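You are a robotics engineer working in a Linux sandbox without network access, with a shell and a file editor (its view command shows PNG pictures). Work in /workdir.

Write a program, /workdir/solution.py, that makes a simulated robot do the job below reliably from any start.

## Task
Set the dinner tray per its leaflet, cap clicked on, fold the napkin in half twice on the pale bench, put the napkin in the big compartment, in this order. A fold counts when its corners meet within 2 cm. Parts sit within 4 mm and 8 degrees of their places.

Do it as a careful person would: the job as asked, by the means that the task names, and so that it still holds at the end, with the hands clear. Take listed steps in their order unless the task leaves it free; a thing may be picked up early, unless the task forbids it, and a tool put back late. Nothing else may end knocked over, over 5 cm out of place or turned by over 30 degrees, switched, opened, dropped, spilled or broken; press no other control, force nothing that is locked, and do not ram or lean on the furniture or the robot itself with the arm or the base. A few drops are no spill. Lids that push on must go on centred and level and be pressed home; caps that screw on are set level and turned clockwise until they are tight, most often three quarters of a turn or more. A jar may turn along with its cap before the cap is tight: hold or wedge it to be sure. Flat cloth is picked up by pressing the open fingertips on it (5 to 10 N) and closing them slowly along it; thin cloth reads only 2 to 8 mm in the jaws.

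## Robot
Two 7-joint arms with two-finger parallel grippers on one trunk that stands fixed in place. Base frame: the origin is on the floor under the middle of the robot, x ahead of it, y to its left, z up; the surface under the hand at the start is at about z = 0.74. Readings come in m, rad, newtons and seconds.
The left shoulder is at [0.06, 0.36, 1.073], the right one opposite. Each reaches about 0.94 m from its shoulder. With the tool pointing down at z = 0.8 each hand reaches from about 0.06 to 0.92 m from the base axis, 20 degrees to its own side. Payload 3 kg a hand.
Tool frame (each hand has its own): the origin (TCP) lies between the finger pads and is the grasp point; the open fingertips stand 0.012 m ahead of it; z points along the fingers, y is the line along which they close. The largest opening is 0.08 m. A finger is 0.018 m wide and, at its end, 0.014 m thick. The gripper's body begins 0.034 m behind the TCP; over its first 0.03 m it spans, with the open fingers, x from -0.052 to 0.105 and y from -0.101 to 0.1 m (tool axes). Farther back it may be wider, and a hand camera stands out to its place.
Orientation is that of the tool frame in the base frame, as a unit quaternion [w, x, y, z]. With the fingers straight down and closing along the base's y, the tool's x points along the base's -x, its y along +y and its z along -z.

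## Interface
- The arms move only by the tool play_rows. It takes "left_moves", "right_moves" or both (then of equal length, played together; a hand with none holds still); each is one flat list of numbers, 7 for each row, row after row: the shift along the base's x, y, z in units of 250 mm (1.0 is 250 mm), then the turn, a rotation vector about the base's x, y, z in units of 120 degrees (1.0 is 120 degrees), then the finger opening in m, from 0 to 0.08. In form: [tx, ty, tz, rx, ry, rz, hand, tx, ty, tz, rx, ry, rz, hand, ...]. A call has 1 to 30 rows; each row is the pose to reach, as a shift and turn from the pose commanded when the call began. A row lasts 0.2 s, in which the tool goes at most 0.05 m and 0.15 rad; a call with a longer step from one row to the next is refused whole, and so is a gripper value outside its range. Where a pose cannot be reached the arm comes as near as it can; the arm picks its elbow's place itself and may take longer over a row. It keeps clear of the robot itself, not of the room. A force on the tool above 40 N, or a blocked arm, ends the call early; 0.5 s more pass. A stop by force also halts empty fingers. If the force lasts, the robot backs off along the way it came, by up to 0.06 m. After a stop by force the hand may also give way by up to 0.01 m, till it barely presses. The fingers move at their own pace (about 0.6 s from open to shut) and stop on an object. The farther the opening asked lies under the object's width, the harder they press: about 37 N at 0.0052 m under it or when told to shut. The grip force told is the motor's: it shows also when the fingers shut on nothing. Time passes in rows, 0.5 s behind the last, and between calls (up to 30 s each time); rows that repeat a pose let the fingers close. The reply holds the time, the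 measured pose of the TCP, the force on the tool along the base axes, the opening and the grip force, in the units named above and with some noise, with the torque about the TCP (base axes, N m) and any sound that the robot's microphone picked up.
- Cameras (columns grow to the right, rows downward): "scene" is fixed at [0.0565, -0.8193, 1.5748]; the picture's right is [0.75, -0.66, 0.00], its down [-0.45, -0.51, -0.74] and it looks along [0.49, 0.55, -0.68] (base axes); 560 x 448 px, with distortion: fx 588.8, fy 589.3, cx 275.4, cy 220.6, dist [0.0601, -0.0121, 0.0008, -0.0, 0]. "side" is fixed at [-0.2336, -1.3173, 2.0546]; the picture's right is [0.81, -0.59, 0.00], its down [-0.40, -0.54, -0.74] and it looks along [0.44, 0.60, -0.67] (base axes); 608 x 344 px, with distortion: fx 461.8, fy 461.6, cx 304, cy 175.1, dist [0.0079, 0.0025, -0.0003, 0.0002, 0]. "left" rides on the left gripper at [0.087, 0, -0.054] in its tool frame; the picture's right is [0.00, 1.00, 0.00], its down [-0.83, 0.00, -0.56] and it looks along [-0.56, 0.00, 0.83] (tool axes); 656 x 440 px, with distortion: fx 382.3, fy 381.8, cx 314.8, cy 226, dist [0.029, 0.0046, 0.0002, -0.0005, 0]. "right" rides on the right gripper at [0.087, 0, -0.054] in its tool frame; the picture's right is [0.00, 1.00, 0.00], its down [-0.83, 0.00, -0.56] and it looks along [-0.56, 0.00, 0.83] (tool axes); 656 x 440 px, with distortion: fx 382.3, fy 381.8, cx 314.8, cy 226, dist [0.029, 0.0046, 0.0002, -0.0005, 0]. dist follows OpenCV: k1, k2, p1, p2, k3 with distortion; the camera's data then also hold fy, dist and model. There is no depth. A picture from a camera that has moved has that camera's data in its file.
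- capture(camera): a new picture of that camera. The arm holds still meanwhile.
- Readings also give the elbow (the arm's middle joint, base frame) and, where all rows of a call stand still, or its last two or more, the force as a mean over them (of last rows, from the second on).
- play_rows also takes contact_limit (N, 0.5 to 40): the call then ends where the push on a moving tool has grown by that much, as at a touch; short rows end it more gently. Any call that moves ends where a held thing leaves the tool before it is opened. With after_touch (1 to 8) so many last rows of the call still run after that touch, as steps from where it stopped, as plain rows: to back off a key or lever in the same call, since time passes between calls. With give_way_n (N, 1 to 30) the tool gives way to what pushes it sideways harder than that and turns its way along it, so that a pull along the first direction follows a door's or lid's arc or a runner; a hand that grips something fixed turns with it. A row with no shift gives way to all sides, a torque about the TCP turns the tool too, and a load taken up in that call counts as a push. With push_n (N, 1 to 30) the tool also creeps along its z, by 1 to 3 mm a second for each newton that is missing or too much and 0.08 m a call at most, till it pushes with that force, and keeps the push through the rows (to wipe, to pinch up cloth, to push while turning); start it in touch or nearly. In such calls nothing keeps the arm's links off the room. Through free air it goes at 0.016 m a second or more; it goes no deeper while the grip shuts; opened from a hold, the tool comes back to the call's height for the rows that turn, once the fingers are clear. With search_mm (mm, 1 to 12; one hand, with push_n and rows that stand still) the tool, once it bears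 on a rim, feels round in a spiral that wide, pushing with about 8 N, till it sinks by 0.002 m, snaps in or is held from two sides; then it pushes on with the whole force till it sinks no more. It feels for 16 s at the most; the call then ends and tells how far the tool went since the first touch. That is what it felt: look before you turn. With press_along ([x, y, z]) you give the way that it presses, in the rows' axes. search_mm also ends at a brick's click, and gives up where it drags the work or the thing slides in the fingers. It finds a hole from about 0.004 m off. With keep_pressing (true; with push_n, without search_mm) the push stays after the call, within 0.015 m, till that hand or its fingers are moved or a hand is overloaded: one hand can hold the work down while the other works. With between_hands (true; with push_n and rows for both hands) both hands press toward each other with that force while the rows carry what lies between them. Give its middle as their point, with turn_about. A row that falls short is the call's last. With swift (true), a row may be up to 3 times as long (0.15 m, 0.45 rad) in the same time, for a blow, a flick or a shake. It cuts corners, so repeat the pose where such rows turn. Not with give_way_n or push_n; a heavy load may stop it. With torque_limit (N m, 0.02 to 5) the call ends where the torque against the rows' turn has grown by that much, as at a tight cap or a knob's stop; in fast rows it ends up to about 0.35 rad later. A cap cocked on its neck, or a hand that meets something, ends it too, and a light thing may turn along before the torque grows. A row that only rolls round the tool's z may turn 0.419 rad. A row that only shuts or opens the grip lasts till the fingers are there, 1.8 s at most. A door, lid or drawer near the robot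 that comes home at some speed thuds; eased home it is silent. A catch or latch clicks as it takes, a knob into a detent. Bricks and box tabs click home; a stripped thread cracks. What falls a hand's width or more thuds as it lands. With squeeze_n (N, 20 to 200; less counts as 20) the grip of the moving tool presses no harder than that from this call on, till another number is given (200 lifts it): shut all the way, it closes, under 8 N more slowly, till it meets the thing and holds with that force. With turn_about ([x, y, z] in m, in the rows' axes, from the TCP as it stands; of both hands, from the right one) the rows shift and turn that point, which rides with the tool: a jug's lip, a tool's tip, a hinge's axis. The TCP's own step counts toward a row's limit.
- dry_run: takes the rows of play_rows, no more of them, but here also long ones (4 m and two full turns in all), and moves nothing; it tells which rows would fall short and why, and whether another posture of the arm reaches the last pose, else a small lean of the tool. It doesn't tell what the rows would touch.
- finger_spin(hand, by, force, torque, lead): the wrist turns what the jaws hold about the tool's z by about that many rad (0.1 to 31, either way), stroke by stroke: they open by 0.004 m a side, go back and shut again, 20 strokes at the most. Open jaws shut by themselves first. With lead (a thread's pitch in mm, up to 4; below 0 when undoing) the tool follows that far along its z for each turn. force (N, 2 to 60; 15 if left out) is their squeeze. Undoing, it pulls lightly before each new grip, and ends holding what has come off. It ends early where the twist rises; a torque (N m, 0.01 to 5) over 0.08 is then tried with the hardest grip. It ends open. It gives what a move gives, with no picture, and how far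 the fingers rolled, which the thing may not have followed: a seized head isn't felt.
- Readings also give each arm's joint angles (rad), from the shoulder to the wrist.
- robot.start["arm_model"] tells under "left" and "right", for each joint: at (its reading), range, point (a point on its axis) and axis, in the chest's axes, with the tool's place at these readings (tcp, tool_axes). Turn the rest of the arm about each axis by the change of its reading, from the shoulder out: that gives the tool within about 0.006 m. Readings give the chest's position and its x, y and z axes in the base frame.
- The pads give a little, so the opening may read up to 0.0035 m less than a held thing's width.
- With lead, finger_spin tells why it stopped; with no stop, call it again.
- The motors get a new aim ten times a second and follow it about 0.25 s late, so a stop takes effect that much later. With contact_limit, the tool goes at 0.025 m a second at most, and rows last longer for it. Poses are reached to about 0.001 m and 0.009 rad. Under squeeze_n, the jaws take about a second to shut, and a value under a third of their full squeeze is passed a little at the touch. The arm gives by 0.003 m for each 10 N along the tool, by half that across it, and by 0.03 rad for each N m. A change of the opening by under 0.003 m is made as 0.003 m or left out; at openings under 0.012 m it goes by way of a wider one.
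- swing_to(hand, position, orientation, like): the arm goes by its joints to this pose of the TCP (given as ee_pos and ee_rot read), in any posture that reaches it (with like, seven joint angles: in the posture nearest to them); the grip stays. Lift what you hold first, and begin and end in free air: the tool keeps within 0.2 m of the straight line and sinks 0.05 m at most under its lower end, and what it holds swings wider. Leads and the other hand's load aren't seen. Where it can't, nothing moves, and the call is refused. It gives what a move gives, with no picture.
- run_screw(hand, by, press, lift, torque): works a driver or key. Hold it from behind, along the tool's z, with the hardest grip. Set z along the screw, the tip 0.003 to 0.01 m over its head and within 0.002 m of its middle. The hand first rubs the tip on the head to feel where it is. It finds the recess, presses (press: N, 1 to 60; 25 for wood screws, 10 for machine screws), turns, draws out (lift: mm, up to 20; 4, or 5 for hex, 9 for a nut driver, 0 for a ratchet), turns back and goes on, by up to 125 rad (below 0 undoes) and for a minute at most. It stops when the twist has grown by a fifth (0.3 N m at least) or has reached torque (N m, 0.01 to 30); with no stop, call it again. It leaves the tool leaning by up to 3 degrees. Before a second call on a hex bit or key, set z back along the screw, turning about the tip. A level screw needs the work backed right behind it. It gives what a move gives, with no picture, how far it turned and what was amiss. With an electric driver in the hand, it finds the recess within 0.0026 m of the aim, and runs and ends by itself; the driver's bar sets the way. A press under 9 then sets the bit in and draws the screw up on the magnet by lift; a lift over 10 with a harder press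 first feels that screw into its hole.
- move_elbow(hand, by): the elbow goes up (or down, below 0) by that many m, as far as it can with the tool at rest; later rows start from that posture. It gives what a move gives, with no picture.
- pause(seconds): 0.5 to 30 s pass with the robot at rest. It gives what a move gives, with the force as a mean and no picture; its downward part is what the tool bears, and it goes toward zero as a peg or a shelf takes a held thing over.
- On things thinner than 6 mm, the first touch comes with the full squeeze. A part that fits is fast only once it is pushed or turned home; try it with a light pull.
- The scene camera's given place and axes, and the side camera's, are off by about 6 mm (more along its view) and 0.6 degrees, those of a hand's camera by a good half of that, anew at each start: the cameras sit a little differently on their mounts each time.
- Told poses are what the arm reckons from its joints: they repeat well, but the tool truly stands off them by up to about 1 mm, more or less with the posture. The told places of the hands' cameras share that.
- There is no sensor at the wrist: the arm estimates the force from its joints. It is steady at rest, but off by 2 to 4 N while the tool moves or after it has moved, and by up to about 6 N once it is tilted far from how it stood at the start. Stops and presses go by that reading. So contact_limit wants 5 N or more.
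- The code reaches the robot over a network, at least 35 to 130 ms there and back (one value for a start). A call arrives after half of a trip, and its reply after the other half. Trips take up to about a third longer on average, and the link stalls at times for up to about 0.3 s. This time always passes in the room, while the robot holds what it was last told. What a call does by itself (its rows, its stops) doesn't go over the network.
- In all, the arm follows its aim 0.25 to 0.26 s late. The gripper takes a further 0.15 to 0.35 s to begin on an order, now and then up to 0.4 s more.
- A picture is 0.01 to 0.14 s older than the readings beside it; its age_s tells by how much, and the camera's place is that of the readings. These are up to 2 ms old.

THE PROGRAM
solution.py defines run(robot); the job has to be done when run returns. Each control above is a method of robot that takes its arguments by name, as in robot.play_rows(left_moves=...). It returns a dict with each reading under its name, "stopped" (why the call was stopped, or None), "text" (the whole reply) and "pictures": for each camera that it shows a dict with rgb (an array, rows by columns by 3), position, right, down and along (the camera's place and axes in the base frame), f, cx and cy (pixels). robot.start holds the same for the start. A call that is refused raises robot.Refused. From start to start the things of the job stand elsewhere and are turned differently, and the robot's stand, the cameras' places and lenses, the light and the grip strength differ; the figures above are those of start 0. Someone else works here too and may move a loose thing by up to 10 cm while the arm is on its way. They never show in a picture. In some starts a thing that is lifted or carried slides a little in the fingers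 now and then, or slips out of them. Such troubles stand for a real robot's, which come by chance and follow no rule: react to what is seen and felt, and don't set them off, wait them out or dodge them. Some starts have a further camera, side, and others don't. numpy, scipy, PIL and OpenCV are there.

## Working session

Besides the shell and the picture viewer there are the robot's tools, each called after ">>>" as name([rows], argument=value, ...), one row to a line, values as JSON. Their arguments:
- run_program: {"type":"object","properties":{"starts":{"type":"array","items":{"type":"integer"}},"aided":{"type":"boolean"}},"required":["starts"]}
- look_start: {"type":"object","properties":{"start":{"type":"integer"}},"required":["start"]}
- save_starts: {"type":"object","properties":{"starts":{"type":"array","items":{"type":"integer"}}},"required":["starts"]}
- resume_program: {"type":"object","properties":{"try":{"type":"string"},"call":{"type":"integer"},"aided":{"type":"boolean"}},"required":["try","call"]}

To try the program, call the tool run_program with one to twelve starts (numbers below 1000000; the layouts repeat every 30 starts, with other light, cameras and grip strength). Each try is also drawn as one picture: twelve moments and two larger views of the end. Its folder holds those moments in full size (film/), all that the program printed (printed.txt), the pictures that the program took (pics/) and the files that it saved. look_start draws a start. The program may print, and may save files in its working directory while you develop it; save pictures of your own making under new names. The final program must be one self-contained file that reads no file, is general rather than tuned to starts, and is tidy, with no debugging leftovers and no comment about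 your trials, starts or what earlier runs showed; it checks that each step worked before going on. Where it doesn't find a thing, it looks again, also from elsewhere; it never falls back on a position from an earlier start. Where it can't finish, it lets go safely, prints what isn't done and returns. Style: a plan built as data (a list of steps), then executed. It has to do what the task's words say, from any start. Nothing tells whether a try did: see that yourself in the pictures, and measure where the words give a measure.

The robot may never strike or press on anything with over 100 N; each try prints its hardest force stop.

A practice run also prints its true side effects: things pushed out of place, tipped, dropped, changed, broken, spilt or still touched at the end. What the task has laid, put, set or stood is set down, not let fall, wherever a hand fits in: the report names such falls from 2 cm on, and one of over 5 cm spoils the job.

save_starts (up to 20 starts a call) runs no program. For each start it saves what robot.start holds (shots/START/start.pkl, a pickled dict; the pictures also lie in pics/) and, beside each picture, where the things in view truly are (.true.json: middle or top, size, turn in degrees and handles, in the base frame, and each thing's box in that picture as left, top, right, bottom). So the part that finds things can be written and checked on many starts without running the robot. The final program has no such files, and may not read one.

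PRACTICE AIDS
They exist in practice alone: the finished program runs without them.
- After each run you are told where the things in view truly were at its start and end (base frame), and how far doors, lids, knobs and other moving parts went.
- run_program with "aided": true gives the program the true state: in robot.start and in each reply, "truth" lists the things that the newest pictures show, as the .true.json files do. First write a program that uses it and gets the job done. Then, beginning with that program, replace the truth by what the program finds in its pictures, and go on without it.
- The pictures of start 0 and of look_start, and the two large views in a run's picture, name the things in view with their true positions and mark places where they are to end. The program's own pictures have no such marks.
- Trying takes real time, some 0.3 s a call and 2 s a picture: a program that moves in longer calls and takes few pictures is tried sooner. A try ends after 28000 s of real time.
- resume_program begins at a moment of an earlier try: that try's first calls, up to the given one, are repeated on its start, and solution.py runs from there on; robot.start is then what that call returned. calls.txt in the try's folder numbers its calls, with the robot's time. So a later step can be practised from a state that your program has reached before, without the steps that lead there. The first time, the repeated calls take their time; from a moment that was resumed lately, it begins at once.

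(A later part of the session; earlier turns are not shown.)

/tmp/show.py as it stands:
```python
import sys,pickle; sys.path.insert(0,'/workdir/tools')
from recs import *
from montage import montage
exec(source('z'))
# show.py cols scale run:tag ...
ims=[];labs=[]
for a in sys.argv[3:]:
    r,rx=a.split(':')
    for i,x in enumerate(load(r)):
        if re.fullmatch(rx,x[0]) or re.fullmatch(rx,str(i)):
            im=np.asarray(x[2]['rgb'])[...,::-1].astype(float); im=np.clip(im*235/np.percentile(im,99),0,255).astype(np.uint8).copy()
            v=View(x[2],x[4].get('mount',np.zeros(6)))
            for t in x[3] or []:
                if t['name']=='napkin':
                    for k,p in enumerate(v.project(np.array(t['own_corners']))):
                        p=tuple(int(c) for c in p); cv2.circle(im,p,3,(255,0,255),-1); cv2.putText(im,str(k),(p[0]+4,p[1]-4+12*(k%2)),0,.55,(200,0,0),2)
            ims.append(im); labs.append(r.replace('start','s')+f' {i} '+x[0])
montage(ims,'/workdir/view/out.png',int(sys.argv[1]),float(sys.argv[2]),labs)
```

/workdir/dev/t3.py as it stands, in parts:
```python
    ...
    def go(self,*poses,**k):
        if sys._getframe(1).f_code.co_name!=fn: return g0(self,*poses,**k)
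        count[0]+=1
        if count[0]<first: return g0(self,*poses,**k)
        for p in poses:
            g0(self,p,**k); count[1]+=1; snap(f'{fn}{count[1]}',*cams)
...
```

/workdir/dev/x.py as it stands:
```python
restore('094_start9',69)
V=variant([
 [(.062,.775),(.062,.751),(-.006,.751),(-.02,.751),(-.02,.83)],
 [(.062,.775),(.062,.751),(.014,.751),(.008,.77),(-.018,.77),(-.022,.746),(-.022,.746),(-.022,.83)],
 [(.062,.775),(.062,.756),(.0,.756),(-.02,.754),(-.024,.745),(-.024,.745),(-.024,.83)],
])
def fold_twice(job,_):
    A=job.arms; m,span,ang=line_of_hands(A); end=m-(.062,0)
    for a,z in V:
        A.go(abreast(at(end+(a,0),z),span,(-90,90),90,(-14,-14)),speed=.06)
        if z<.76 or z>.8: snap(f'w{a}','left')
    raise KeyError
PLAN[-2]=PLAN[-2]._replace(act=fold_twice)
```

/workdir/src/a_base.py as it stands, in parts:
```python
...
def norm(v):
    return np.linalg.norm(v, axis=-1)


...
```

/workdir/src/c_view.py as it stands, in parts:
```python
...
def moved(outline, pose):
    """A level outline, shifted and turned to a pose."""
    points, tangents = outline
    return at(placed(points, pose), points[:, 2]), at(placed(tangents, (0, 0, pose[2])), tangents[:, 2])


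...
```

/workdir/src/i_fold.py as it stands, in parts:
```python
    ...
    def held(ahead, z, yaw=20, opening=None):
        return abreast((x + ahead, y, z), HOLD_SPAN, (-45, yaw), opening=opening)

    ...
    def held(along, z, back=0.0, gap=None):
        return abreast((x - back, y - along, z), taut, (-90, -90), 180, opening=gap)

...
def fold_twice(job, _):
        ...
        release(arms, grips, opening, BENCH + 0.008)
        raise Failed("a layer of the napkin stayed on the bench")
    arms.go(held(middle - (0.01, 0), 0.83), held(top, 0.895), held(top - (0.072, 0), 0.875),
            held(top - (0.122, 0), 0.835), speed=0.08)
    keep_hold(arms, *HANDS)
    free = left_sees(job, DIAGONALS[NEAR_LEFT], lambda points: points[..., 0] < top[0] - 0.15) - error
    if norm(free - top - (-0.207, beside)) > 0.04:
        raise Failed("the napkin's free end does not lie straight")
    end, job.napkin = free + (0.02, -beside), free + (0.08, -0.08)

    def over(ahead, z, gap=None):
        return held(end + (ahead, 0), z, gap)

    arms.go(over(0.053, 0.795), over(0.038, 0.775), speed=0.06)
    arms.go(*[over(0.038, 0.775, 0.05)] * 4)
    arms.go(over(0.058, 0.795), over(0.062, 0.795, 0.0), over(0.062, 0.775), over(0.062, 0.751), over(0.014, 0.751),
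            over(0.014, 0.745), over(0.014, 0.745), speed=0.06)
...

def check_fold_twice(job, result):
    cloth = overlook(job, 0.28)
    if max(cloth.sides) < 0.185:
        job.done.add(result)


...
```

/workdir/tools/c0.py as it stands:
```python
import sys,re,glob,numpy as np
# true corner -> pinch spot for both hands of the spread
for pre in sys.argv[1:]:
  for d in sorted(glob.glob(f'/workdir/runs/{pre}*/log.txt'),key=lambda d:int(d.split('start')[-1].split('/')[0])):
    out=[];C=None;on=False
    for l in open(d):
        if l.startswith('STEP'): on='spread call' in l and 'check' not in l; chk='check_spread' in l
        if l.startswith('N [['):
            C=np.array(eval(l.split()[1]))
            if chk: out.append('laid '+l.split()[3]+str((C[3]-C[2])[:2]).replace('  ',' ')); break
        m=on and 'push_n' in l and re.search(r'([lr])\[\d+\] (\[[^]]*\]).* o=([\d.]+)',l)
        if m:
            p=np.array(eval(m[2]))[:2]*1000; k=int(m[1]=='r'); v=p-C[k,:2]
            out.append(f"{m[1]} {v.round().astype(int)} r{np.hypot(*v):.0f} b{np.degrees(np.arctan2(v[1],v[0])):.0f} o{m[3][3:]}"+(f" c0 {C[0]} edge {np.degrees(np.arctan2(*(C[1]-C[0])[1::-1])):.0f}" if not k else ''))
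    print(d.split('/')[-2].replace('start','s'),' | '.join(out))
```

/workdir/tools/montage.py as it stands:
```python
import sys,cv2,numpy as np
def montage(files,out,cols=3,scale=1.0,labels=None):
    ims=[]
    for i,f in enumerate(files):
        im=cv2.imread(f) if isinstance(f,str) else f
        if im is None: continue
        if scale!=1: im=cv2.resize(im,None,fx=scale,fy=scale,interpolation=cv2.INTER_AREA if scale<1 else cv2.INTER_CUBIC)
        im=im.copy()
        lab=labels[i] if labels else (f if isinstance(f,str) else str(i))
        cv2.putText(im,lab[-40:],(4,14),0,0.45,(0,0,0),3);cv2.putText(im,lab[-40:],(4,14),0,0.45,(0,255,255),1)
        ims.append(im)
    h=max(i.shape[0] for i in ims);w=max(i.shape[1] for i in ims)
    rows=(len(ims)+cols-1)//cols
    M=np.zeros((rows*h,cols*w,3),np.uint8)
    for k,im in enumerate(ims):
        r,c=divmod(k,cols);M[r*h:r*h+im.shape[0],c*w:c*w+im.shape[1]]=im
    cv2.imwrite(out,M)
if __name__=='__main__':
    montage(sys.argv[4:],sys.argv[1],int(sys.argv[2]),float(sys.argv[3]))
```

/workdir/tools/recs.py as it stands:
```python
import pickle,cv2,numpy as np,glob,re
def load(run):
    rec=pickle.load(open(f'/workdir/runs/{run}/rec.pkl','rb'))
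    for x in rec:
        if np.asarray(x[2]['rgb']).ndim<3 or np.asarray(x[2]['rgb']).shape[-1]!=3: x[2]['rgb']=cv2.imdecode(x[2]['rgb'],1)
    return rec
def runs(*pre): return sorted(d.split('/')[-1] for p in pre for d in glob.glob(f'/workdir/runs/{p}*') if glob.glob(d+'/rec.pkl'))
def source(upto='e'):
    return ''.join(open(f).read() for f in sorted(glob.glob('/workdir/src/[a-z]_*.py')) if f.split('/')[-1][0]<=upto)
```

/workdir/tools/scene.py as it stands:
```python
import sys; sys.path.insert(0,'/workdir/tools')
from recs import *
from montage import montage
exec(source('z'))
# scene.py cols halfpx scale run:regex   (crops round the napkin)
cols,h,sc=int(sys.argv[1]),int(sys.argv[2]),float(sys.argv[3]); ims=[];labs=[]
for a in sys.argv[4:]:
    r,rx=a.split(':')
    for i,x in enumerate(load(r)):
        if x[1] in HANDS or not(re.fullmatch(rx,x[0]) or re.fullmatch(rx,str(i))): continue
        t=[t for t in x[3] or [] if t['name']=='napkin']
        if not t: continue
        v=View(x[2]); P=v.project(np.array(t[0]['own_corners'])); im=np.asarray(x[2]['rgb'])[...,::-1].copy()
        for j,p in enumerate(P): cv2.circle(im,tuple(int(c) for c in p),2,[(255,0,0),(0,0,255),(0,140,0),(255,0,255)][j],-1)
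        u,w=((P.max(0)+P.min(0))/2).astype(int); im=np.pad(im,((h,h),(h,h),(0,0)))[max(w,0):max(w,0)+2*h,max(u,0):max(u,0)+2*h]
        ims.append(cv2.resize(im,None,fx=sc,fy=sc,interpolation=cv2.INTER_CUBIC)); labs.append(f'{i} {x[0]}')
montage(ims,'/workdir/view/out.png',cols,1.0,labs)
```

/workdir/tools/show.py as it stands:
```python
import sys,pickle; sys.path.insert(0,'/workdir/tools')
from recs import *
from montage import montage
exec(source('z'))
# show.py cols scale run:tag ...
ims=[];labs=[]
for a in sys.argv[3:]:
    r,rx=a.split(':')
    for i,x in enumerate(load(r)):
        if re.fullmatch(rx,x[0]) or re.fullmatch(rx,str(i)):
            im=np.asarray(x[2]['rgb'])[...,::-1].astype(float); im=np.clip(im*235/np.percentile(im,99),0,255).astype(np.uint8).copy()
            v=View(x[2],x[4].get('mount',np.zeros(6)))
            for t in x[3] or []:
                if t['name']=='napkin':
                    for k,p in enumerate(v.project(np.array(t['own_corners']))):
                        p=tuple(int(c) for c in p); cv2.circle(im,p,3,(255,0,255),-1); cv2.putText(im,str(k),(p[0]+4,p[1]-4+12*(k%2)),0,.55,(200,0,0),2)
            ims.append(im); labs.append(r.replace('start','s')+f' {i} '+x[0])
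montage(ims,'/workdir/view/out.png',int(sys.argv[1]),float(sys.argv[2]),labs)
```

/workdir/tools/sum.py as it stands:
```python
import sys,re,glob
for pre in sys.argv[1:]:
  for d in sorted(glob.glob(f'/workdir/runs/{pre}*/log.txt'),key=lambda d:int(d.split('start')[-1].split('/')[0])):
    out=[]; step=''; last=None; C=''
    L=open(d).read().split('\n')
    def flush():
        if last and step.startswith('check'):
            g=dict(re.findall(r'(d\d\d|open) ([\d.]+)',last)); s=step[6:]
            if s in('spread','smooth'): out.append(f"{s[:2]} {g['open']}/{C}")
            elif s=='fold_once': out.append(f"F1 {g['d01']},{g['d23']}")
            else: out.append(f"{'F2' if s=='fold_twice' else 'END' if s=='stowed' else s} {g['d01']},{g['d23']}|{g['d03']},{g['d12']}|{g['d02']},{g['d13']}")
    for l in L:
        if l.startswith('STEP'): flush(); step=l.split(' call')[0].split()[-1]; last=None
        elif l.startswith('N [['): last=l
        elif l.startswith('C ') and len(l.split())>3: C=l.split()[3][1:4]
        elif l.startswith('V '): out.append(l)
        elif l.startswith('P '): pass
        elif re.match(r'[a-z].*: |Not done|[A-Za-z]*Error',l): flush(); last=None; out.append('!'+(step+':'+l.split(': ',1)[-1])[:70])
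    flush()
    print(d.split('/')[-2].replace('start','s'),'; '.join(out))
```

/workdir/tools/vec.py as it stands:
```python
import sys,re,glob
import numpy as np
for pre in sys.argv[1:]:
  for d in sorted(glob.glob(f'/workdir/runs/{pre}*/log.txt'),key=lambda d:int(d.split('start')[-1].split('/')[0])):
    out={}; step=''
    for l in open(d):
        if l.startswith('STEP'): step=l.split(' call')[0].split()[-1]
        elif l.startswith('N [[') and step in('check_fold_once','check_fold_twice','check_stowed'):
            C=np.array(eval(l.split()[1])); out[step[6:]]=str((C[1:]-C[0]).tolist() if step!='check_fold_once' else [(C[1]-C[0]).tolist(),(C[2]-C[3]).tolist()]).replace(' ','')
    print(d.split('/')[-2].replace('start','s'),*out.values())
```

>>> resume_program(try="098_start9", call=96, aided=true)

```text
start 9: the program ran to its end; ended at 217 s after 13 calls; force stops 0; side effects: none; picture: runs/101_start9/film.png
truly, at the start (base frame, m): tea cup middle [0.429, 0.186, 0.78], turned -89.0 degrees; dipping dish middle [0.43, 0.104, 0.757], turned -89.0 degrees; vinegar flask middle [0.431, 0.028, 0.779], turned -89.0 degrees; tea cup lid middle [0.507, 0.147, 0.758], turned -89.0 degrees; walnut chopstick middle [0.341, 0.105, 0.759], turned -89.0 degrees; walnut chopstick middle [0.375, 0.105, 0.759], turned -89.0 degrees; flask cap middle [0.508, 0.057, 0.754], turned -89.0 degrees; napkin middle [0.672, 0.265, 0.757], its own corners [[0.613, 0.327, 0.741], [0.594, 0.187, 0.741], [0.751, 0.199, 0.741], [0.734, 0.344, 0.741]], 25% lying open; pale bench top [0.696, -0.25, 0.74], turned -90.0 degrees; big compartment top [0.576, -0.525, 0.745], turned -90.0 degrees; dinner tray leaflet middle [0.87, -0.243, 0.873], turned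 -84.0 degrees; bamboo peg middle [0.597, 0.525, 0.791], turned -90.0 degrees; bamboo peg middle [0.553, 0.525, 0.791], turned -90.0 degrees; dinner tray middle [0.521, -0.525, 0.748], turned -90.0 degrees; bamboo peg middle [0.509, 0.525, 0.791], turned -90.0 degrees; chopstick cup middle [0.686, 0.548, 0.79], turned -90.0 degrees
truly, at the end (base frame, m): tea cup middle [0.429, 0.186, 0.78], turned -89.0 degrees; dipping dish middle [0.43, 0.104, 0.757], turned -89.0 degrees; vinegar flask middle [0.431, 0.028, 0.779], turned -89.0 degrees; tea cup lid middle [0.507, 0.147, 0.758], turned -89.0 degrees; walnut chopstick middle [0.341, 0.105, 0.759], turned -89.0 degrees; walnut chopstick middle [0.375, 0.105, 0.759], turned -89.0 degrees; flask cap middle [0.508, 0.057, 0.754], turned -89.0 degrees; napkin middle [0.527, -0.125, 0.744], its own corners [[0.448, -0.055, 0.741], [0.455, -0.067, 0.74], [0.45, -0.053, 0.759], [0.443, -0.049, 0.757]], 28% lying open; pale bench top [0.696, -0.25, 0.74], turned -90.0 degrees; big compartment top [0.576, -0.525, 0.745], turned -90.0 degrees; grey prep tray middle [0.433, 0.106, 0.748], turned -89.0 degrees; dinner tray middle [0.521, -0.525, 0.748], turned -90.0 degrees; dinner tray leaflet middle [0.87, -0.243, 0.873], turned -84.0 degrees
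V 2 [(0.062, 0.775), (0.062, 0.756), (0.0, 0.756), (-0.02, 0.754), (-0.024, 0.745), (-0.024, 0.745), (-0.024, 0.83)]
```

```bash
cd /workdir && cat runs/{099,100,101}_start9/log.txt | grep -E '^(N w|V|[a-z])' | sed -E 's/ open .* d13 [0-9]+//' | cut -c1-105; python3 tools/show.py 5 0.38 "099_start9:w.*" "100_start9:w.*" "101_start9:w.*"
```

```text
N w0.062 [[475,-50,741],[479,-63,741],[527,-49,746],[524,-44,749]] tips [[554, -70, 751], [554, -196, 750
N w-0.006 [[475,-50,741],[479,-63,740],[499,-51,745],[468,-42,752]] tips [[486, -70, 751], [486, -197, 75
N w-0.02 [[475,-49,741],[479,-62,741],[496,-48,753],[467,-40,744]] tips [[472, -70, 750], [472, -195, 751
N w-0.02 [[475,-49,741],[479,-62,741],[479,-46,762],[468,-39,747]] tips [[472, -71, 830], [472, -197, 830
N w0.062 [[475,-50,741],[479,-63,742],[527,-50,747],[524,-44,749]] tips [[554, -70, 751], [553, -196, 751
N w0.014 [[475,-50,741],[479,-62,741],[485,-47,758],[484,-42,756]] tips [[507, -69, 751], [507, -196, 751
N w-0.022 [[475,-49,740],[479,-62,740],[471,-45,742],[467,-40,741]] tips [[470, -70, 746], [470, -196, 74
N w-0.022 [[475,-49,740],[479,-62,740],[471,-45,742],[467,-41,740]] tips [[470, -70, 746], [470, -196, 74
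N w-0.022 [[475,-50,741],[479,-62,740],[472,-45,749],[468,-40,744]] tips [[471, -70, 830], [470, -196, 82
N w0.062 [[475,-50,741],[479,-63,742],[528,-50,746],[525,-45,749]] tips [[554, -70, 756], [554, -196, 757
N w0.0 [[450,-55,741],[457,-67,741],[482,-51,747],[480,-45,750]] tips [[492, -70, 756], [492, -196, 755]]
N w-0.02 [[450,-55,741],[457,-67,741],[472,-51,752],[468,-47,750]] tips [[471, -70, 754], [472, -196, 754
N w-0.024 [[450,-55,740],[456,-67,740],[475,-53,743],[469,-48,743]] tips [[469, -70, 747], [467, -195, 74
N w-0.024 [[449,-55,740],[456,-67,740],[474,-53,743],[468,-48,742]] tips [[469, -70, 747], [468, -196, 74
N w-0.024 [[448,-55,741],[455,-67,740],[450,-53,759],[443,-49,757]] tips [[466, -70, 826], [467, -196, 83
```

View /workdir/view/out.png

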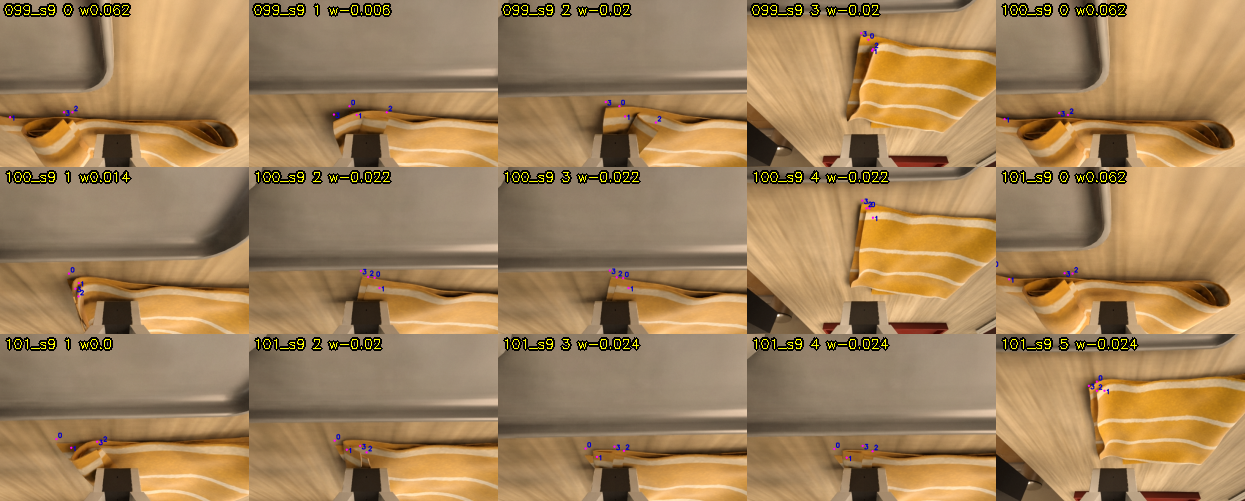

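```bash
cd /workdir && python3 - <<'E'
p='src/i_fold.py'; s=open(p).read()
i=s.index('    end, job.napkin = free + (0.02, -beside)'); j=s.index('def check_fold_twice')
s=s[:i]+'''    end, job.napkin = free + (0.002, -beside - 0.004), free + (0.08, -0.08)

    def over(ahead, z, gap=None):
        return held(end + (ahead, 0), z, gap)

    arms.go(over(0.078, 0.795), over(0.063, 0.775), speed=0.06)
    arms.go(*[over(0.063, 0.775, 0.05)] * 4)
    unroll = over(0.083, 0.795), over(0.087, 0.795, 0.0), over(0.087, 0.775), over(0.087, 0.751), over(0.039, 0.751)
    flatten = over(0.033, 0.77), over(0.007, 0.77), over(0.003, 0.746), over(0.003, 0.746), over(0.003, 0.77)
    arms.go(*unroll, *flatten, speed=0.06)
    arms.go(over(0.003, 0.83, 0.05), speed=0.1)


'''+s[j:]
open(p,'w').write(s)
E
cat > tools/moved.py <<'E'
import sys,pickle,glob,numpy as np
# when loose things moved
for pre in sys.argv[1:]:
  for d in sorted(glob.glob(f'/workdir/runs/{pre}*/rec.pkl')):
    last={}; out=[]
    for i,x in enumerate(pickle.load(open(d,'rb'))):
        for t in x[3] or []:
            n=t['name']
            if n in('dinner tray leaflet','grey prep tray','big compartment'):
                c=np.array(t.get('centre') or t.get('top'))[:2]
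                if n in last and np.linalg.norm(c-last[n][0])>.0015: out.append(f"{n.split()[-1]} {((c-last[n][0])*1000).round().astype(int)} {last[n][1]}..{i}:{x[0]}")
                last[n]=(c,f'{i}:{x[0]}')
    if out: print(d.split('/')[-2],*out,sep='; ')
E
python3 tools/moved.py 088 094
echo "preset(7)" > dev/x.py; tools/build.sh dev/t2.py dev/t3.py dev/x.py
```

```text
088_start12; leaflet [2 0] 15:left_sees..16:left_sees
094_start12; leaflet [7 2] 21:left_sees..22:left_sees
```

>>> run_program(starts=[17,20,22,23,24,25], aided=true)

```text
start 17: the program ran to its end; ended at 227 s after 97 calls; force stops 0; side effects: none; picture: runs/102_start17/film.png
truly, at the start (base frame, m): tea cup middle [0.431, 0.167, 0.78], turned -90.0 degrees; dipping dish middle [0.432, 0.085, 0.757], turned -90.0 degrees; vinegar flask middle [0.432, 0.009, 0.779], turned -90.0 degrees; tea cup lid middle [0.509, 0.127, 0.758], turned -90.0 degrees; walnut chopstick middle [0.343, 0.086, 0.759], turned -90.0 degrees; walnut chopstick middle [0.377, 0.086, 0.759], turned -90.0 degrees; flask cap middle [0.51, 0.037, 0.754], turned -90.0 degrees; napkin middle [0.672, 0.265, 0.757], its own corners [[0.613, 0.327, 0.741], [0.594, 0.187, 0.741], [0.751, 0.199, 0.741], [0.734, 0.344, 0.741]], 25% lying open; pale bench top [0.696, -0.25, 0.74], turned -90.0 degrees; big compartment top [0.576, -0.525, 0.745], turned -90.0 degrees; dinner tray leaflet middle [0.77, -0.17, 0.873], turned -93.0 degrees; bamboo peg middle [0.597, 0.525, 0.791], turned -90.0 degrees; bamboo peg middle [0.553, 0.525, 0.791], turned -90.0 degrees; grey prep tray middle [0.435, 0.087, 0.748], turned -90.0 degrees; bamboo peg middle [0.509, 0.525, 0.791], turned -90.0 degrees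; chopstick cup middle [0.686, 0.548, 0.79], turned -90.0 degrees
truly, at the end (base frame, m): tea cup middle [0.431, 0.167, 0.78], turned -90.0 degrees; dipping dish middle [0.432, 0.085, 0.757], turned -90.0 degrees; vinegar flask middle [0.432, 0.009, 0.779], turned -90.0 degrees; tea cup lid middle [0.509, 0.127, 0.758], turned -90.0 degrees; walnut chopstick middle [0.343, 0.086, 0.759], turned -90.0 degrees; walnut chopstick middle [0.377, 0.086, 0.759], turned -90.0 degrees; flask cap middle [0.51, 0.037, 0.754], turned -90.0 degrees; napkin middle [0.369, -0.228, 0.725], its own corners [[0.296, -0.09, 0.623], [0.292, -0.397, 0.658], [0.528, -0.364, 0.741], [0.485, -0.049, 0.741]], 76% lying open; pale bench top [0.696, -0.25, 0.74], turned -90.0 degrees; big compartment top [0.576, -0.525, 0.745], turned -90.0 degrees; bamboo peg middle [0.465, 0.525, 0.791], turned -90.0 degrees; bamboo peg middle [0.509, 0.525, 0.791], turned -90.0 degrees; bamboo peg middle [0.465, 0.57, 0.791], turned -90.0 degrees; bamboo peg middle [0.553, 0.525, 0.791], turned -90.0 degrees; bamboo peg middle [0.509, 0.57, 0.791], turned -90.0 degrees; bamboo peg middle [0.553, 0.57, 0.791], turned -90.0 degrees

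start 20: the program ran to its end; ended at 165 s after 77 calls; force stops 0; side effects: none; picture: runs/102_start20/film.png
truly, at the start (base frame, m): tea cup middle [0.495, 0.222, 0.78], turned -86.0 degrees; dipping dish middle [0.5, 0.14, 0.757], turned -86.0 degrees; vinegar flask middle [0.505, 0.064, 0.779], turned -86.0 degrees; tea cup lid middle [0.576, 0.187, 0.758], turned -86.0 degrees; walnut chopstick middle [0.411, 0.137, 0.759], turned -86.0 degrees; walnut chopstick middle [0.445, 0.139, 0.759], turned -86.0 degrees; flask cap middle [0.581, 0.097, 0.754], turned -86.0 degrees; napkin middle [0.722, 0.315, 0.757], its own corners [[0.663, 0.377, 0.741], [0.644, 0.237, 0.741], [0.801, 0.249, 0.741], [0.784, 0.394, 0.741]], 25% lying open; pale bench top [0.746, -0.2, 0.74], turned -90.0 degrees; big compartment top [0.626, -0.475, 0.745], turned -90.0 degrees; grey prep tray middle [0.503, 0.142, 0.748], turned -86.0 degrees; bamboo peg middle [0.515, 0.575, 0.791], turned -90.0 degrees; bamboo peg middle [0.559, 0.575, 0.791], turned -90.0 degrees; bamboo peg middle [0.603, 0.575, 0.791], turned -90.0 degrees; bamboo peg middle [0.647, 0.575, 0.791], turned -90.0 degrees; bamboo peg middle [0.515, 0.62, 0.791], turned -90.0 degrees
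truly, at the end (base frame, m): tea cup middle [0.495, 0.222, 0.78], turned -86.0 degrees; dipping dish middle [0.5, 0.14, 0.757], turned -86.0 degrees; vinegar flask middle [0.505, 0.064, 0.779], turned -86.0 degrees; tea cup lid middle [0.576, 0.187, 0.758], turned -86.0 degrees; walnut chopstick middle [0.411, 0.137, 0.759], turned -86.0 degrees; walnut chopstick middle [0.445, 0.139, 0.759], turned -86.0 degrees; flask cap middle [0.581, 0.097, 0.754], turned -86.0 degrees; napkin middle [0.536, -0.124, 0.742], its own corners [[0.371, -0.045, 0.742], [0.373, -0.054, 0.742], [0.691, -0.05, 0.741], [0.688, -0.043, 0.742]], 51% lying open; pale bench top [0.746, -0.2, 0.74], turned -90.0 degrees; big compartment top [0.626, -0.475, 0.745], turned -90.0 degrees; dinner tray leaflet middle [0.927, -0.195, 0.873], turned -108.0 degrees; dinner tray middle [0.571, -0.475, 0.748], turned -90.0 degrees; grey prep tray middle [0.503, 0.142, 0.748], turned -86.0 degrees

start 22: the program ran to its end; ended at 230 s after 100 calls; force stops 0; side effects: none; picture: runs/102_start22/film.png
truly, at the start (base frame, m): tea cup middle [0.436, 0.185, 0.78], turned -90.0 degrees; dipping dish middle [0.435, 0.103, 0.757], turned -90.0 degrees; vinegar flask middle [0.434, 0.027, 0.779], turned -90.0 degrees; tea cup lid middle [0.513, 0.144, 0.758], turned -90.0 degrees; walnut chopstick middle [0.346, 0.105, 0.759], turned -90.0 degrees; walnut chopstick middle [0.38, 0.105, 0.759], turned -90.0 degrees; flask cap middle [0.513, 0.054, 0.754], turned -90.0 degrees; napkin middle [0.672, 0.265, 0.757], its own corners [[0.613, 0.327, 0.741], [0.594, 0.187, 0.741], [0.751, 0.199, 0.741], [0.734, 0.344, 0.741]], 25% lying open; pale bench top [0.696, -0.25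, 0.74], turned -90.0 degrees; big compartment top [0.576, -0.525, 0.745], turned -90.0 degrees; grey prep tray middle [0.438, 0.105, 0.748], turned -90.0 degrees; dinner tray leaflet middle [0.881, -0.319, 0.873], turned -82.0 degrees; bamboo peg middle [0.509, 0.525, 0.791], turned -90.0 degrees; bamboo peg middle [0.553, 0.525, 0.791], turned -90.0 degrees; bamboo peg middle [0.465, 0.525, 0.791], turned -90.0 degrees; bamboo peg middle [0.597, 0.525, 0.791], turned -90.0 degrees
truly, at the end (base frame, m): tea cup middle [0.436, 0.185, 0.78], turned -90.0 degrees; dipping dish middle [0.435, 0.103, 0.757], turned -90.0 degrees; vinegar flask middle [0.434, 0.027, 0.779], turned -90.0 degrees; tea cup lid middle [0.513, 0.144, 0.758], turned -90.0 degrees; walnut chopstick middle [0.346, 0.105, 0.759], turned -90.0 degrees; walnut chopstick middle [0.38, 0.105, 0.759], turned -90.0 degrees; flask cap middle [0.513, 0.054, 0.754], turned -90.0 degrees; napkin middle [0.581, -0.513, 0.751], its own corners [[0.514, -0.416, 0.746], [0.519, -0.419, 0.746], [0.524, -0.443, 0.755], [0.517, -0.438, 0.76]], 26% lying open; pale bench top [0.696, -0.25, 0.74], turned -90.0 degrees; big compartment top [0.576, -0.525, 0.745], turned -90.0 degrees; dinner tray middle [0.521, -0.525, 0.748], turned -90.0 degrees; bamboo peg middle [0.509, 0.525, 0.791], turned -90.0 degrees; bamboo peg middle [0.553, 0.525, 0.791], turned -90.0 degrees; bamboo peg middle [0.553, 0.57, 0.791], turned -90.0 degrees; bamboo peg middle [0.597, 0.525, 0.791], turned -90.0 degrees; dinner tray leaflet middle [0.881, -0.319, 0.873], turned -82.0 degrees

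start 23: the program ran to its end; ended at 232 s after 101 calls; force stops 0; side effects: none; picture: runs/102_start23/film.png
truly, at the start (base frame, m): tea cup middle [0.437, 0.182, 0.78], turned -88.0 degrees; dipping dish middle [0.44, 0.1, 0.757], turned -88.0 degrees; vinegar flask middle [0.442, 0.024, 0.779], turned -88.0 degrees; tea cup lid middle [0.516, 0.144, 0.758], turned -88.0 degrees; walnut chopstick middle [0.351, 0.099, 0.759], turned -88.0 degrees; walnut chopstick middle [0.385, 0.1, 0.759], turned -88.0 degrees; flask cap middle [0.519, 0.054, 0.754], turned -88.0 degrees; napkin middle [0.672, 0.265, 0.757], its own corners [[0.613, 0.327, 0.741], [0.594, 0.187, 0.741], [0.751, 0.199, 0.741], [0.734, 0.344, 0.741]], 25% lying open; pale bench top [0.696, -0.25, 0.74], turned -90.0 degrees; big compartment top [0.576, -0.525, 0.745], turned -90.0 degrees; grey prep tray middle [0.443, 0.102, 0.748], turned -88.0 degrees; dinner tray leaflet middle [0.871, -0.22, 0.873], turned -102.0 degrees; bamboo peg middle [0.553, 0.525, 0.791], turned -90.0 degrees; bamboo peg middle [0.509, 0.525, 0.791], turned -90.0 degrees; bamboo peg middle [0.597, 0.525, 0.791], turned -90.0 degrees; bamboo peg middle [0.465, 0.525, 0.791], turned -90.0 degrees
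truly, at the end (base frame, m): tea cup middle [0.437, 0.182, 0.78], turned -88.0 degrees; dipping dish middle [0.44, 0.1, 0.757], turned -88.0 degrees; vinegar flask middle [0.442, 0.024, 0.779], turned -88.0 degrees; tea cup lid middle [0.516, 0.144, 0.758], turned -88.0 degrees; walnut chopstick middle [0.351, 0.099, 0.759], turned -88.0 degrees; walnut chopstick middle [0.385, 0.1, 0.759], turned -88.0 degrees; flask cap middle [0.519, 0.054, 0.754], turned -88.0 degrees; napkin middle [0.579, -0.531, 0.752], its own corners [[0.529, -0.438, 0.749], [0.528, -0.441, 0.748], [0.557, -0.457, 0.749], [0.497, -0.456, 0.749]], 26% lying open; pale bench top [0.696, -0.25, 0.74], turned -90.0 degrees; big compartment top [0.576, -0.525, 0.745], turned -90.0 degrees; dinner tray middle [0.521, -0.525, 0.748], turned -90.0 degrees; bamboo peg middle [0.465, 0.525, 0.791], turned -90.0 degrees; bamboo peg middle [0.509, 0.525, 0.791], turned -90.0 degrees; bamboo peg middle [0.465, 0.57, 0.791], turned -90.0 degrees; bamboo peg middle [0.553, 0.525, 0.791], turned -90.0 degrees; bamboo peg middle [0.509, 0.57, 0.791], turned -90.0 degrees

start 24: the program ran to its end; ended at 214 s after 91 calls; force stops 0; side effects: none; picture: runs/102_start24/film.png
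truly, at the start (base frame, m): tea cup middle [0.443, 0.167, 0.78], turned -86.0 degrees; dipping dish middle [0.449, 0.085, 0.757], turned -86.0 degrees; vinegar flask middle [0.455, 0.009, 0.779], turned -86.0 degrees; tea cup lid middle [0.524, 0.132, 0.758], turned -86.0 degrees; walnut chopstick middle [0.36, 0.08, 0.759], turned -86.0 degrees; walnut chopstick middle [0.394, 0.083, 0.759], turned -86.0 degrees; flask cap middle [0.531, 0.043, 0.754], turned -86.0 degrees; napkin middle [0.672, 0.265, 0.757], its own corners [[0.613, 0.327, 0.741], [0.594, 0.187, 0.741], [0.751, 0.199, 0.741], [0.734, 0.344, 0.741]], 25% lying open; pale bench top [0.696, -0.25, 0.74], turned -90.0 degrees; big compartment top [0.576, -0.525, 0.745], turned -90.0 degrees; dinner tray leaflet middle [0.863, -0.259, 0.873], turned -83.0 degrees; bamboo peg middle [0.553, 0.525, 0.791], turned -90.0 degrees; bamboo peg middle [0.597, 0.525, 0.791], turned -90.0 degrees; bamboo peg middle [0.509, 0.525, 0.791], turned -90.0 degrees; bamboo peg middle [0.465, 0.525, 0.791], turned -90.0 degrees; bamboo peg middle [0.553, 0.57, 0.791], turned -90.0 degrees
truly, at the end (base frame, m): tea cup middle [0.443, 0.167, 0.78], turned -86.0 degrees; dipping dish middle [0.449, 0.085, 0.757], turned -86.0 degrees; vinegar flask middle [0.455, 0.009, 0.779], turned -86.0 degrees; tea cup lid middle [0.524, 0.132, 0.758], turned -86.0 degrees; walnut chopstick middle [0.36, 0.08, 0.759], turned -86.0 degrees; walnut chopstick middle [0.394, 0.083, 0.759], turned -86.0 degrees; flask cap middle [0.531, 0.043, 0.754], turned -86.0 degrees; napkin middle [0.364, -0.227, 0.722], its own corners [[0.295, -0.086, 0.623], [0.292, -0.397, 0.65], [0.52, -0.364, 0.741], [0.478, -0.048, 0.741]], 72%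 lying open; pale bench top [0.696, -0.25, 0.74], turned -90.0 degrees; big compartment top [0.576, -0.525, 0.745], turned -90.0 degrees; bamboo peg middle [0.465, 0.525, 0.791], turned -90.0 degrees; bamboo peg middle [0.509, 0.525, 0.791], turned -90.0 degrees; bamboo peg middle [0.465, 0.57, 0.791], turned -90.0 degrees; bamboo peg middle [0.553, 0.525, 0.791], turned -90.0 degrees; bamboo peg middle [0.509, 0.57, 0.791], turned -90.0 degrees; bamboo peg middle [0.553, 0.57, 0.791], turned -90.0 degrees

start 25: the program ran to its end; ended at 240 s after 99 calls; force stops 0; side effects: none; picture: runs/102_start25/film.png
truly, at the start (base frame, m): tea cup middle [0.455, 0.18, 0.78], turned -90.0 degrees; dipping dish middle [0.455, 0.098, 0.757], turned -90.0 degrees; vinegar flask middle [0.455, 0.022, 0.779], turned -90.0 degrees; tea cup lid middle [0.533, 0.14, 0.758], turned -90.0 degrees; walnut chopstick middle [0.366, 0.1, 0.759], turned -90.0 degrees; walnut chopstick middle [0.4, 0.1, 0.759], turned -90.0 degrees; flask cap middle [0.533, 0.05, 0.754], turned -90.0 degrees; napkin middle [0.672, 0.265, 0.757], its own corners [[0.613, 0.327, 0.741], [0.594, 0.187, 0.741], [0.751, 0.199, 0.741], [0.734, 0.344, 0.741]], 25% lying open; pale bench top [0.696, -0.25, 0.74], turned -90.0 degrees; big compartment top [0.576, -0.525, 0.745], turned -90.0 degrees; grey prep tray middle [0.458, 0.1, 0.748], turned -90.0 degrees; bamboo peg middle [0.597, 0.525, 0.791], turned -90.0 degrees; bamboo peg middle [0.553, 0.525, 0.791], turned -90.0 degrees; bamboo peg middle [0.509, 0.525, 0.791], turned -90.0 degrees; dinner tray leaflet middle [0.85, -0.202, 0.873], turned -101.0 degrees; bamboo peg middle [0.465, 0.525, 0.791], turned -90.0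 degrees
truly, at the end (base frame, m): tea cup middle [0.455, 0.18, 0.78], turned -90.0 degrees; dipping dish middle [0.455, 0.098, 0.757], turned -90.0 degrees; vinegar flask middle [0.455, 0.022, 0.779], turned -90.0 degrees; tea cup lid middle [0.533, 0.14, 0.758], turned -90.0 degrees; walnut chopstick middle [0.366, 0.1, 0.759], turned -90.0 degrees; walnut chopstick middle [0.4, 0.1, 0.759], turned -90.0 degrees; flask cap middle [0.533, 0.05, 0.754], turned -90.0 degrees; napkin middle [0.574, -0.525, 0.751], its own corners [[0.506, -0.443, 0.746], [0.512, -0.449, 0.746], [0.505, -0.442, 0.754], [0.493, -0.446, 0.759]], 27% lying open; pale bench top [0.696, -0.25, 0.74], turned -90.0 degrees; big compartment top [0.576, -0.525, 0.745], turned -90.0 degrees; dinner tray middle [0.521, -0.525, 0.748], turned -90.0 degrees; bamboo peg middle [0.465, 0.525, 0.791], turned -90.0 degrees; bamboo peg middle [0.509, 0.525, 0.791], turned -90.0 degrees; bamboo peg middle [0.465, 0.57, 0.791], turned -90.0 degrees; bamboo peg middle [0.553, 0.525, 0.791], turned -90.0 degrees; bamboo peg middle [0.509, 0.57, 0.791], turned -90.0 degrees
```

```bash
cd /workdir; python3 tools/sum.py 102; python3 tools/vec.py 102; python3 tools/c0.py 102; python3 tools/moved.py 102
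```

```text
102_s17 sp 0.88/.83; sm 0.95/.89; sm 0.96/.89; sm 0.91/.81; sm 0.76/.65; !check_smooth:smooth the napkin; fold the napkin in half; fold it in ha
102_s20 sp 0.96/.90; sm 1.0/.94; !check_fold_once:the left arm fell short; !check_fold_once:fold the napkin in half; fold it in half again; put th
102_s22 sp 0.94/.87; sm 0.98/.92; F1 7,9; F2 7,9|21,21|26,17; END 6,10|26,26|30,24
102_s23 sp 0.93/.87; sm 1.0/.94; F1 6,10; F2 5,57|32,32|33,29; END 3,60|37,33|34,34
102_s24 sp 0.88/.83; sm 0.92/.87; sm 0.92/.87; sm 0.9/.81; sm 0.72/.63; !check_smooth:smooth the napkin; fold the napkin in half; fold it in ha
102_s25 sp 0.92/.87; sm 0.99/.94; F1 12,9; F2 13,19|19,16|13,22; END 8,14|19,13|8,23
102_s17
102_s20
102_s22 [[3,-6,0],[4,-8,-1]] [[3,-6,0],[19,-15,10],[13,-9,14]] [[5,-3,0],[10,-27,9],[3,-22,14]]
102_s23 [[2,-3,-5],[4,-9,-1]] [[-1,-5,-2],[30,-14,0],[-26,-16,8]] [[-1,-3,-1],[28,-19,0],[-32,-18,0]]
102_s24
102_s25 [[7,-10,1],[3,-8,-1]] [[4,-12,0],[9,-1,10],[-9,-4,16]] [[6,-6,0],[-1,1,8],[-13,-3,13]]
102_s17 r [19 24] r31 b52 o022 | l [ 12 -19] r22 b-58 o044 c0 [535 313 741] edge -78 | laid 0.88[ 6 321]
102_s20 r [18 23] r29 b51 o02 | l [ 14 -23] r27 b-59 o02 c0 [601 370 741] edge -80 | laid 0.96[-27 320]
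102_s22 r [19 24] r31 b51 o021 | l [ 10 -18] r20 b-62 o021 c0 [548 330 741] edge -82 | laid 0.94[ 1 321]
102_s23 r [19 23] r29 b51 o051 | l [ 12 -19] r22 b-58 o029 c0 [539 321 741] edge -78 | laid 0.93[-24 320]
102_s24 r [19 23] r30 b51 o037 | l [ 12 -20] r24 b-59 o026 c0 [546 311 741] edge -80 | laid 0.88[ 4 321]
102_s25 r [18 22] r29 b50 o022 | l [  8 -23] r24 b-72 o022 c0 [575 329 741] edge -86 | laid 0.92[ -7 321]
```

```bash
cd /workdir && python3 tools/zoom.py 6 200 0.5 m "102_start17:13|14|15|16" "102_start24:13|14|15|16" "102_start22:13|14" "102_start23:13|14"; grep -E 'LOOK 1[3-6]' runs/102_start17/log.txt | tr '\n' ' '; awk '/STEP.*check_fold_once/{f=1} f{print; n++} n==5{exit}' runs/102_start20/log.txt | cut -c1-300;  for r in 17 24; do grep -E '^N' runs/102_start$r/log.txt | uniq | sed -n 3,5p | cut -c1-80; done
```

```text
LOOK 13 see_napkin right LOOK 14 see_napkin right LOOK 15 see_napkin right LOOK 16 see_napkin right STEP fold the napkin in half check_fold_once call 74
  #75 play_rows {} rt=1.2 t=163.0 | l[3] [0.3917, -0.2092, 0.9063] F[-0.8, 1.5, 0.1] o=0.0248 g=0.1 || left hand SHORT: row 2 (row 2: the arm would meet the other arm; short by 0.015 m and 0.0 rad)
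fold the napkin in half: the left arm fell short
  #76 play_rows {} rt=0.9 t=164.0 | r[2] [0.6805, -0.2084, 0.9011] F[0.5, 0.8, 0.3] o=0.0251 g=0.1
  #77 play_rows {} rt=0.8 t=164.7 | r[1] [0.69, -0.2062, 0.8906] F[0.3, 0.0, 0.1] o=0.0251 g=0.0
N [[353,-65,756],[323,-348,741],[624,-384,741],[630,-63,741]] open 0.88 d01 285 
N [[341,-57,741],[299,-366,742],[620,-369,741],[609,-51,741]] open 0.95 d01 312 
N [[308,-61,741],[281,-373,741],[601,-361,741],[575,-43,741]] open 0.96 d01 313 
N [[362,-69,753],[335,-348,741],[638,-382,741],[642,-61,741]] open 0.88 d01 281 
N [[333,-72,754],[306,-356,741],[624,-372,741],[614,-54,741]] open 0.92 d01 286 
N [[309,-68,745],[288,-364,741],[607,-370,741],[587,-53,741]] open 0.92 d01 297 
```

View /workdir/view/out.png

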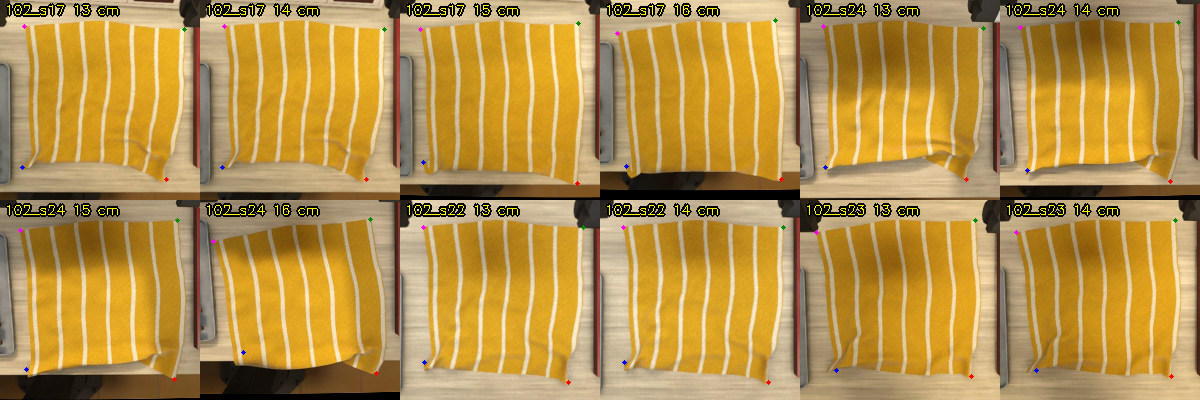

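```bash
cd /workdir && for r in 22 23 25; do awk '/STEP.*fold_twice call/{f=1} /STEP.*stow/{f=0} f' runs/102_start$r/log.txt | grep -E '^(N|P|C left)' | uniq | cut -c1-70; done;  python3 tools/show.py 4 0.46 "102_start22:1[789]|2[0]" "102_start23:1[89]|2[01]" "102_start25:1[789]|20"
```

```text
N [[320,-78,741],[323,-84,741],[641,-82,741],[637,-74,742]] open 0.52 
C left sees [ 0.6397 -0.0686]
P [('left', 0.0034, 37.0), ('right', 0.0084, 32.1)]
N [[327,-81,741],[329,-87,741],[566,-85,793],[566,-77,794]] open 0.39 
C left sees [ 0.5863 -0.1377]
N [[469,-62,741],[471,-68,741],[552,-85,831],[553,-77,832]] open 0.27 
C left sees [ 0.4697 -0.0577]
N [[468,-62,741],[471,-68,741],[487,-77,751],[481,-71,755]] open 0.28 
N [[321,-87,748],[323,-90,743],[640,-89,741],[636,-80,742]] open 0.51 
C left sees [ 0.6361 -0.0812]
P [('left', 0.0048, 14.5), ('right', 0.0096, 27.2)]
N [[331,-87,748],[331,-90,743],[566,-92,792],[566,-84,794]] open 0.39 
C left sees [ 0.5841 -0.1547]
N [[475,-71,747],[474,-75,743],[551,-92,833],[551,-85,835]] open 0.24 
C left sees [ 0.4661 -0.0745]
N [[475,-70,744],[474,-75,742],[505,-84,744],[449,-86,752]] open 0.28 
N [[321,-78,741],[328,-88,742],[645,-87,741],[642,-79,742]] open 0.52 
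C left sees [ 0.6426 -0.0782]
P [('left', 0.0036, 29.1), ('right', 0.0097, 28.4)]
N [[330,-76,741],[334,-87,742],[573,-89,793],[573,-81,794]] open 0.4 d
C left sees [ 0.5924 -0.1539]
N [[476,-60,741],[480,-71,742],[558,-89,832],[558,-81,834]] open 0.24 
C left sees [ 0.4717 -0.0581]
N [[474,-60,741],[478,-72,741],[483,-61,751],[465,-64,757]] open 0.27 
```

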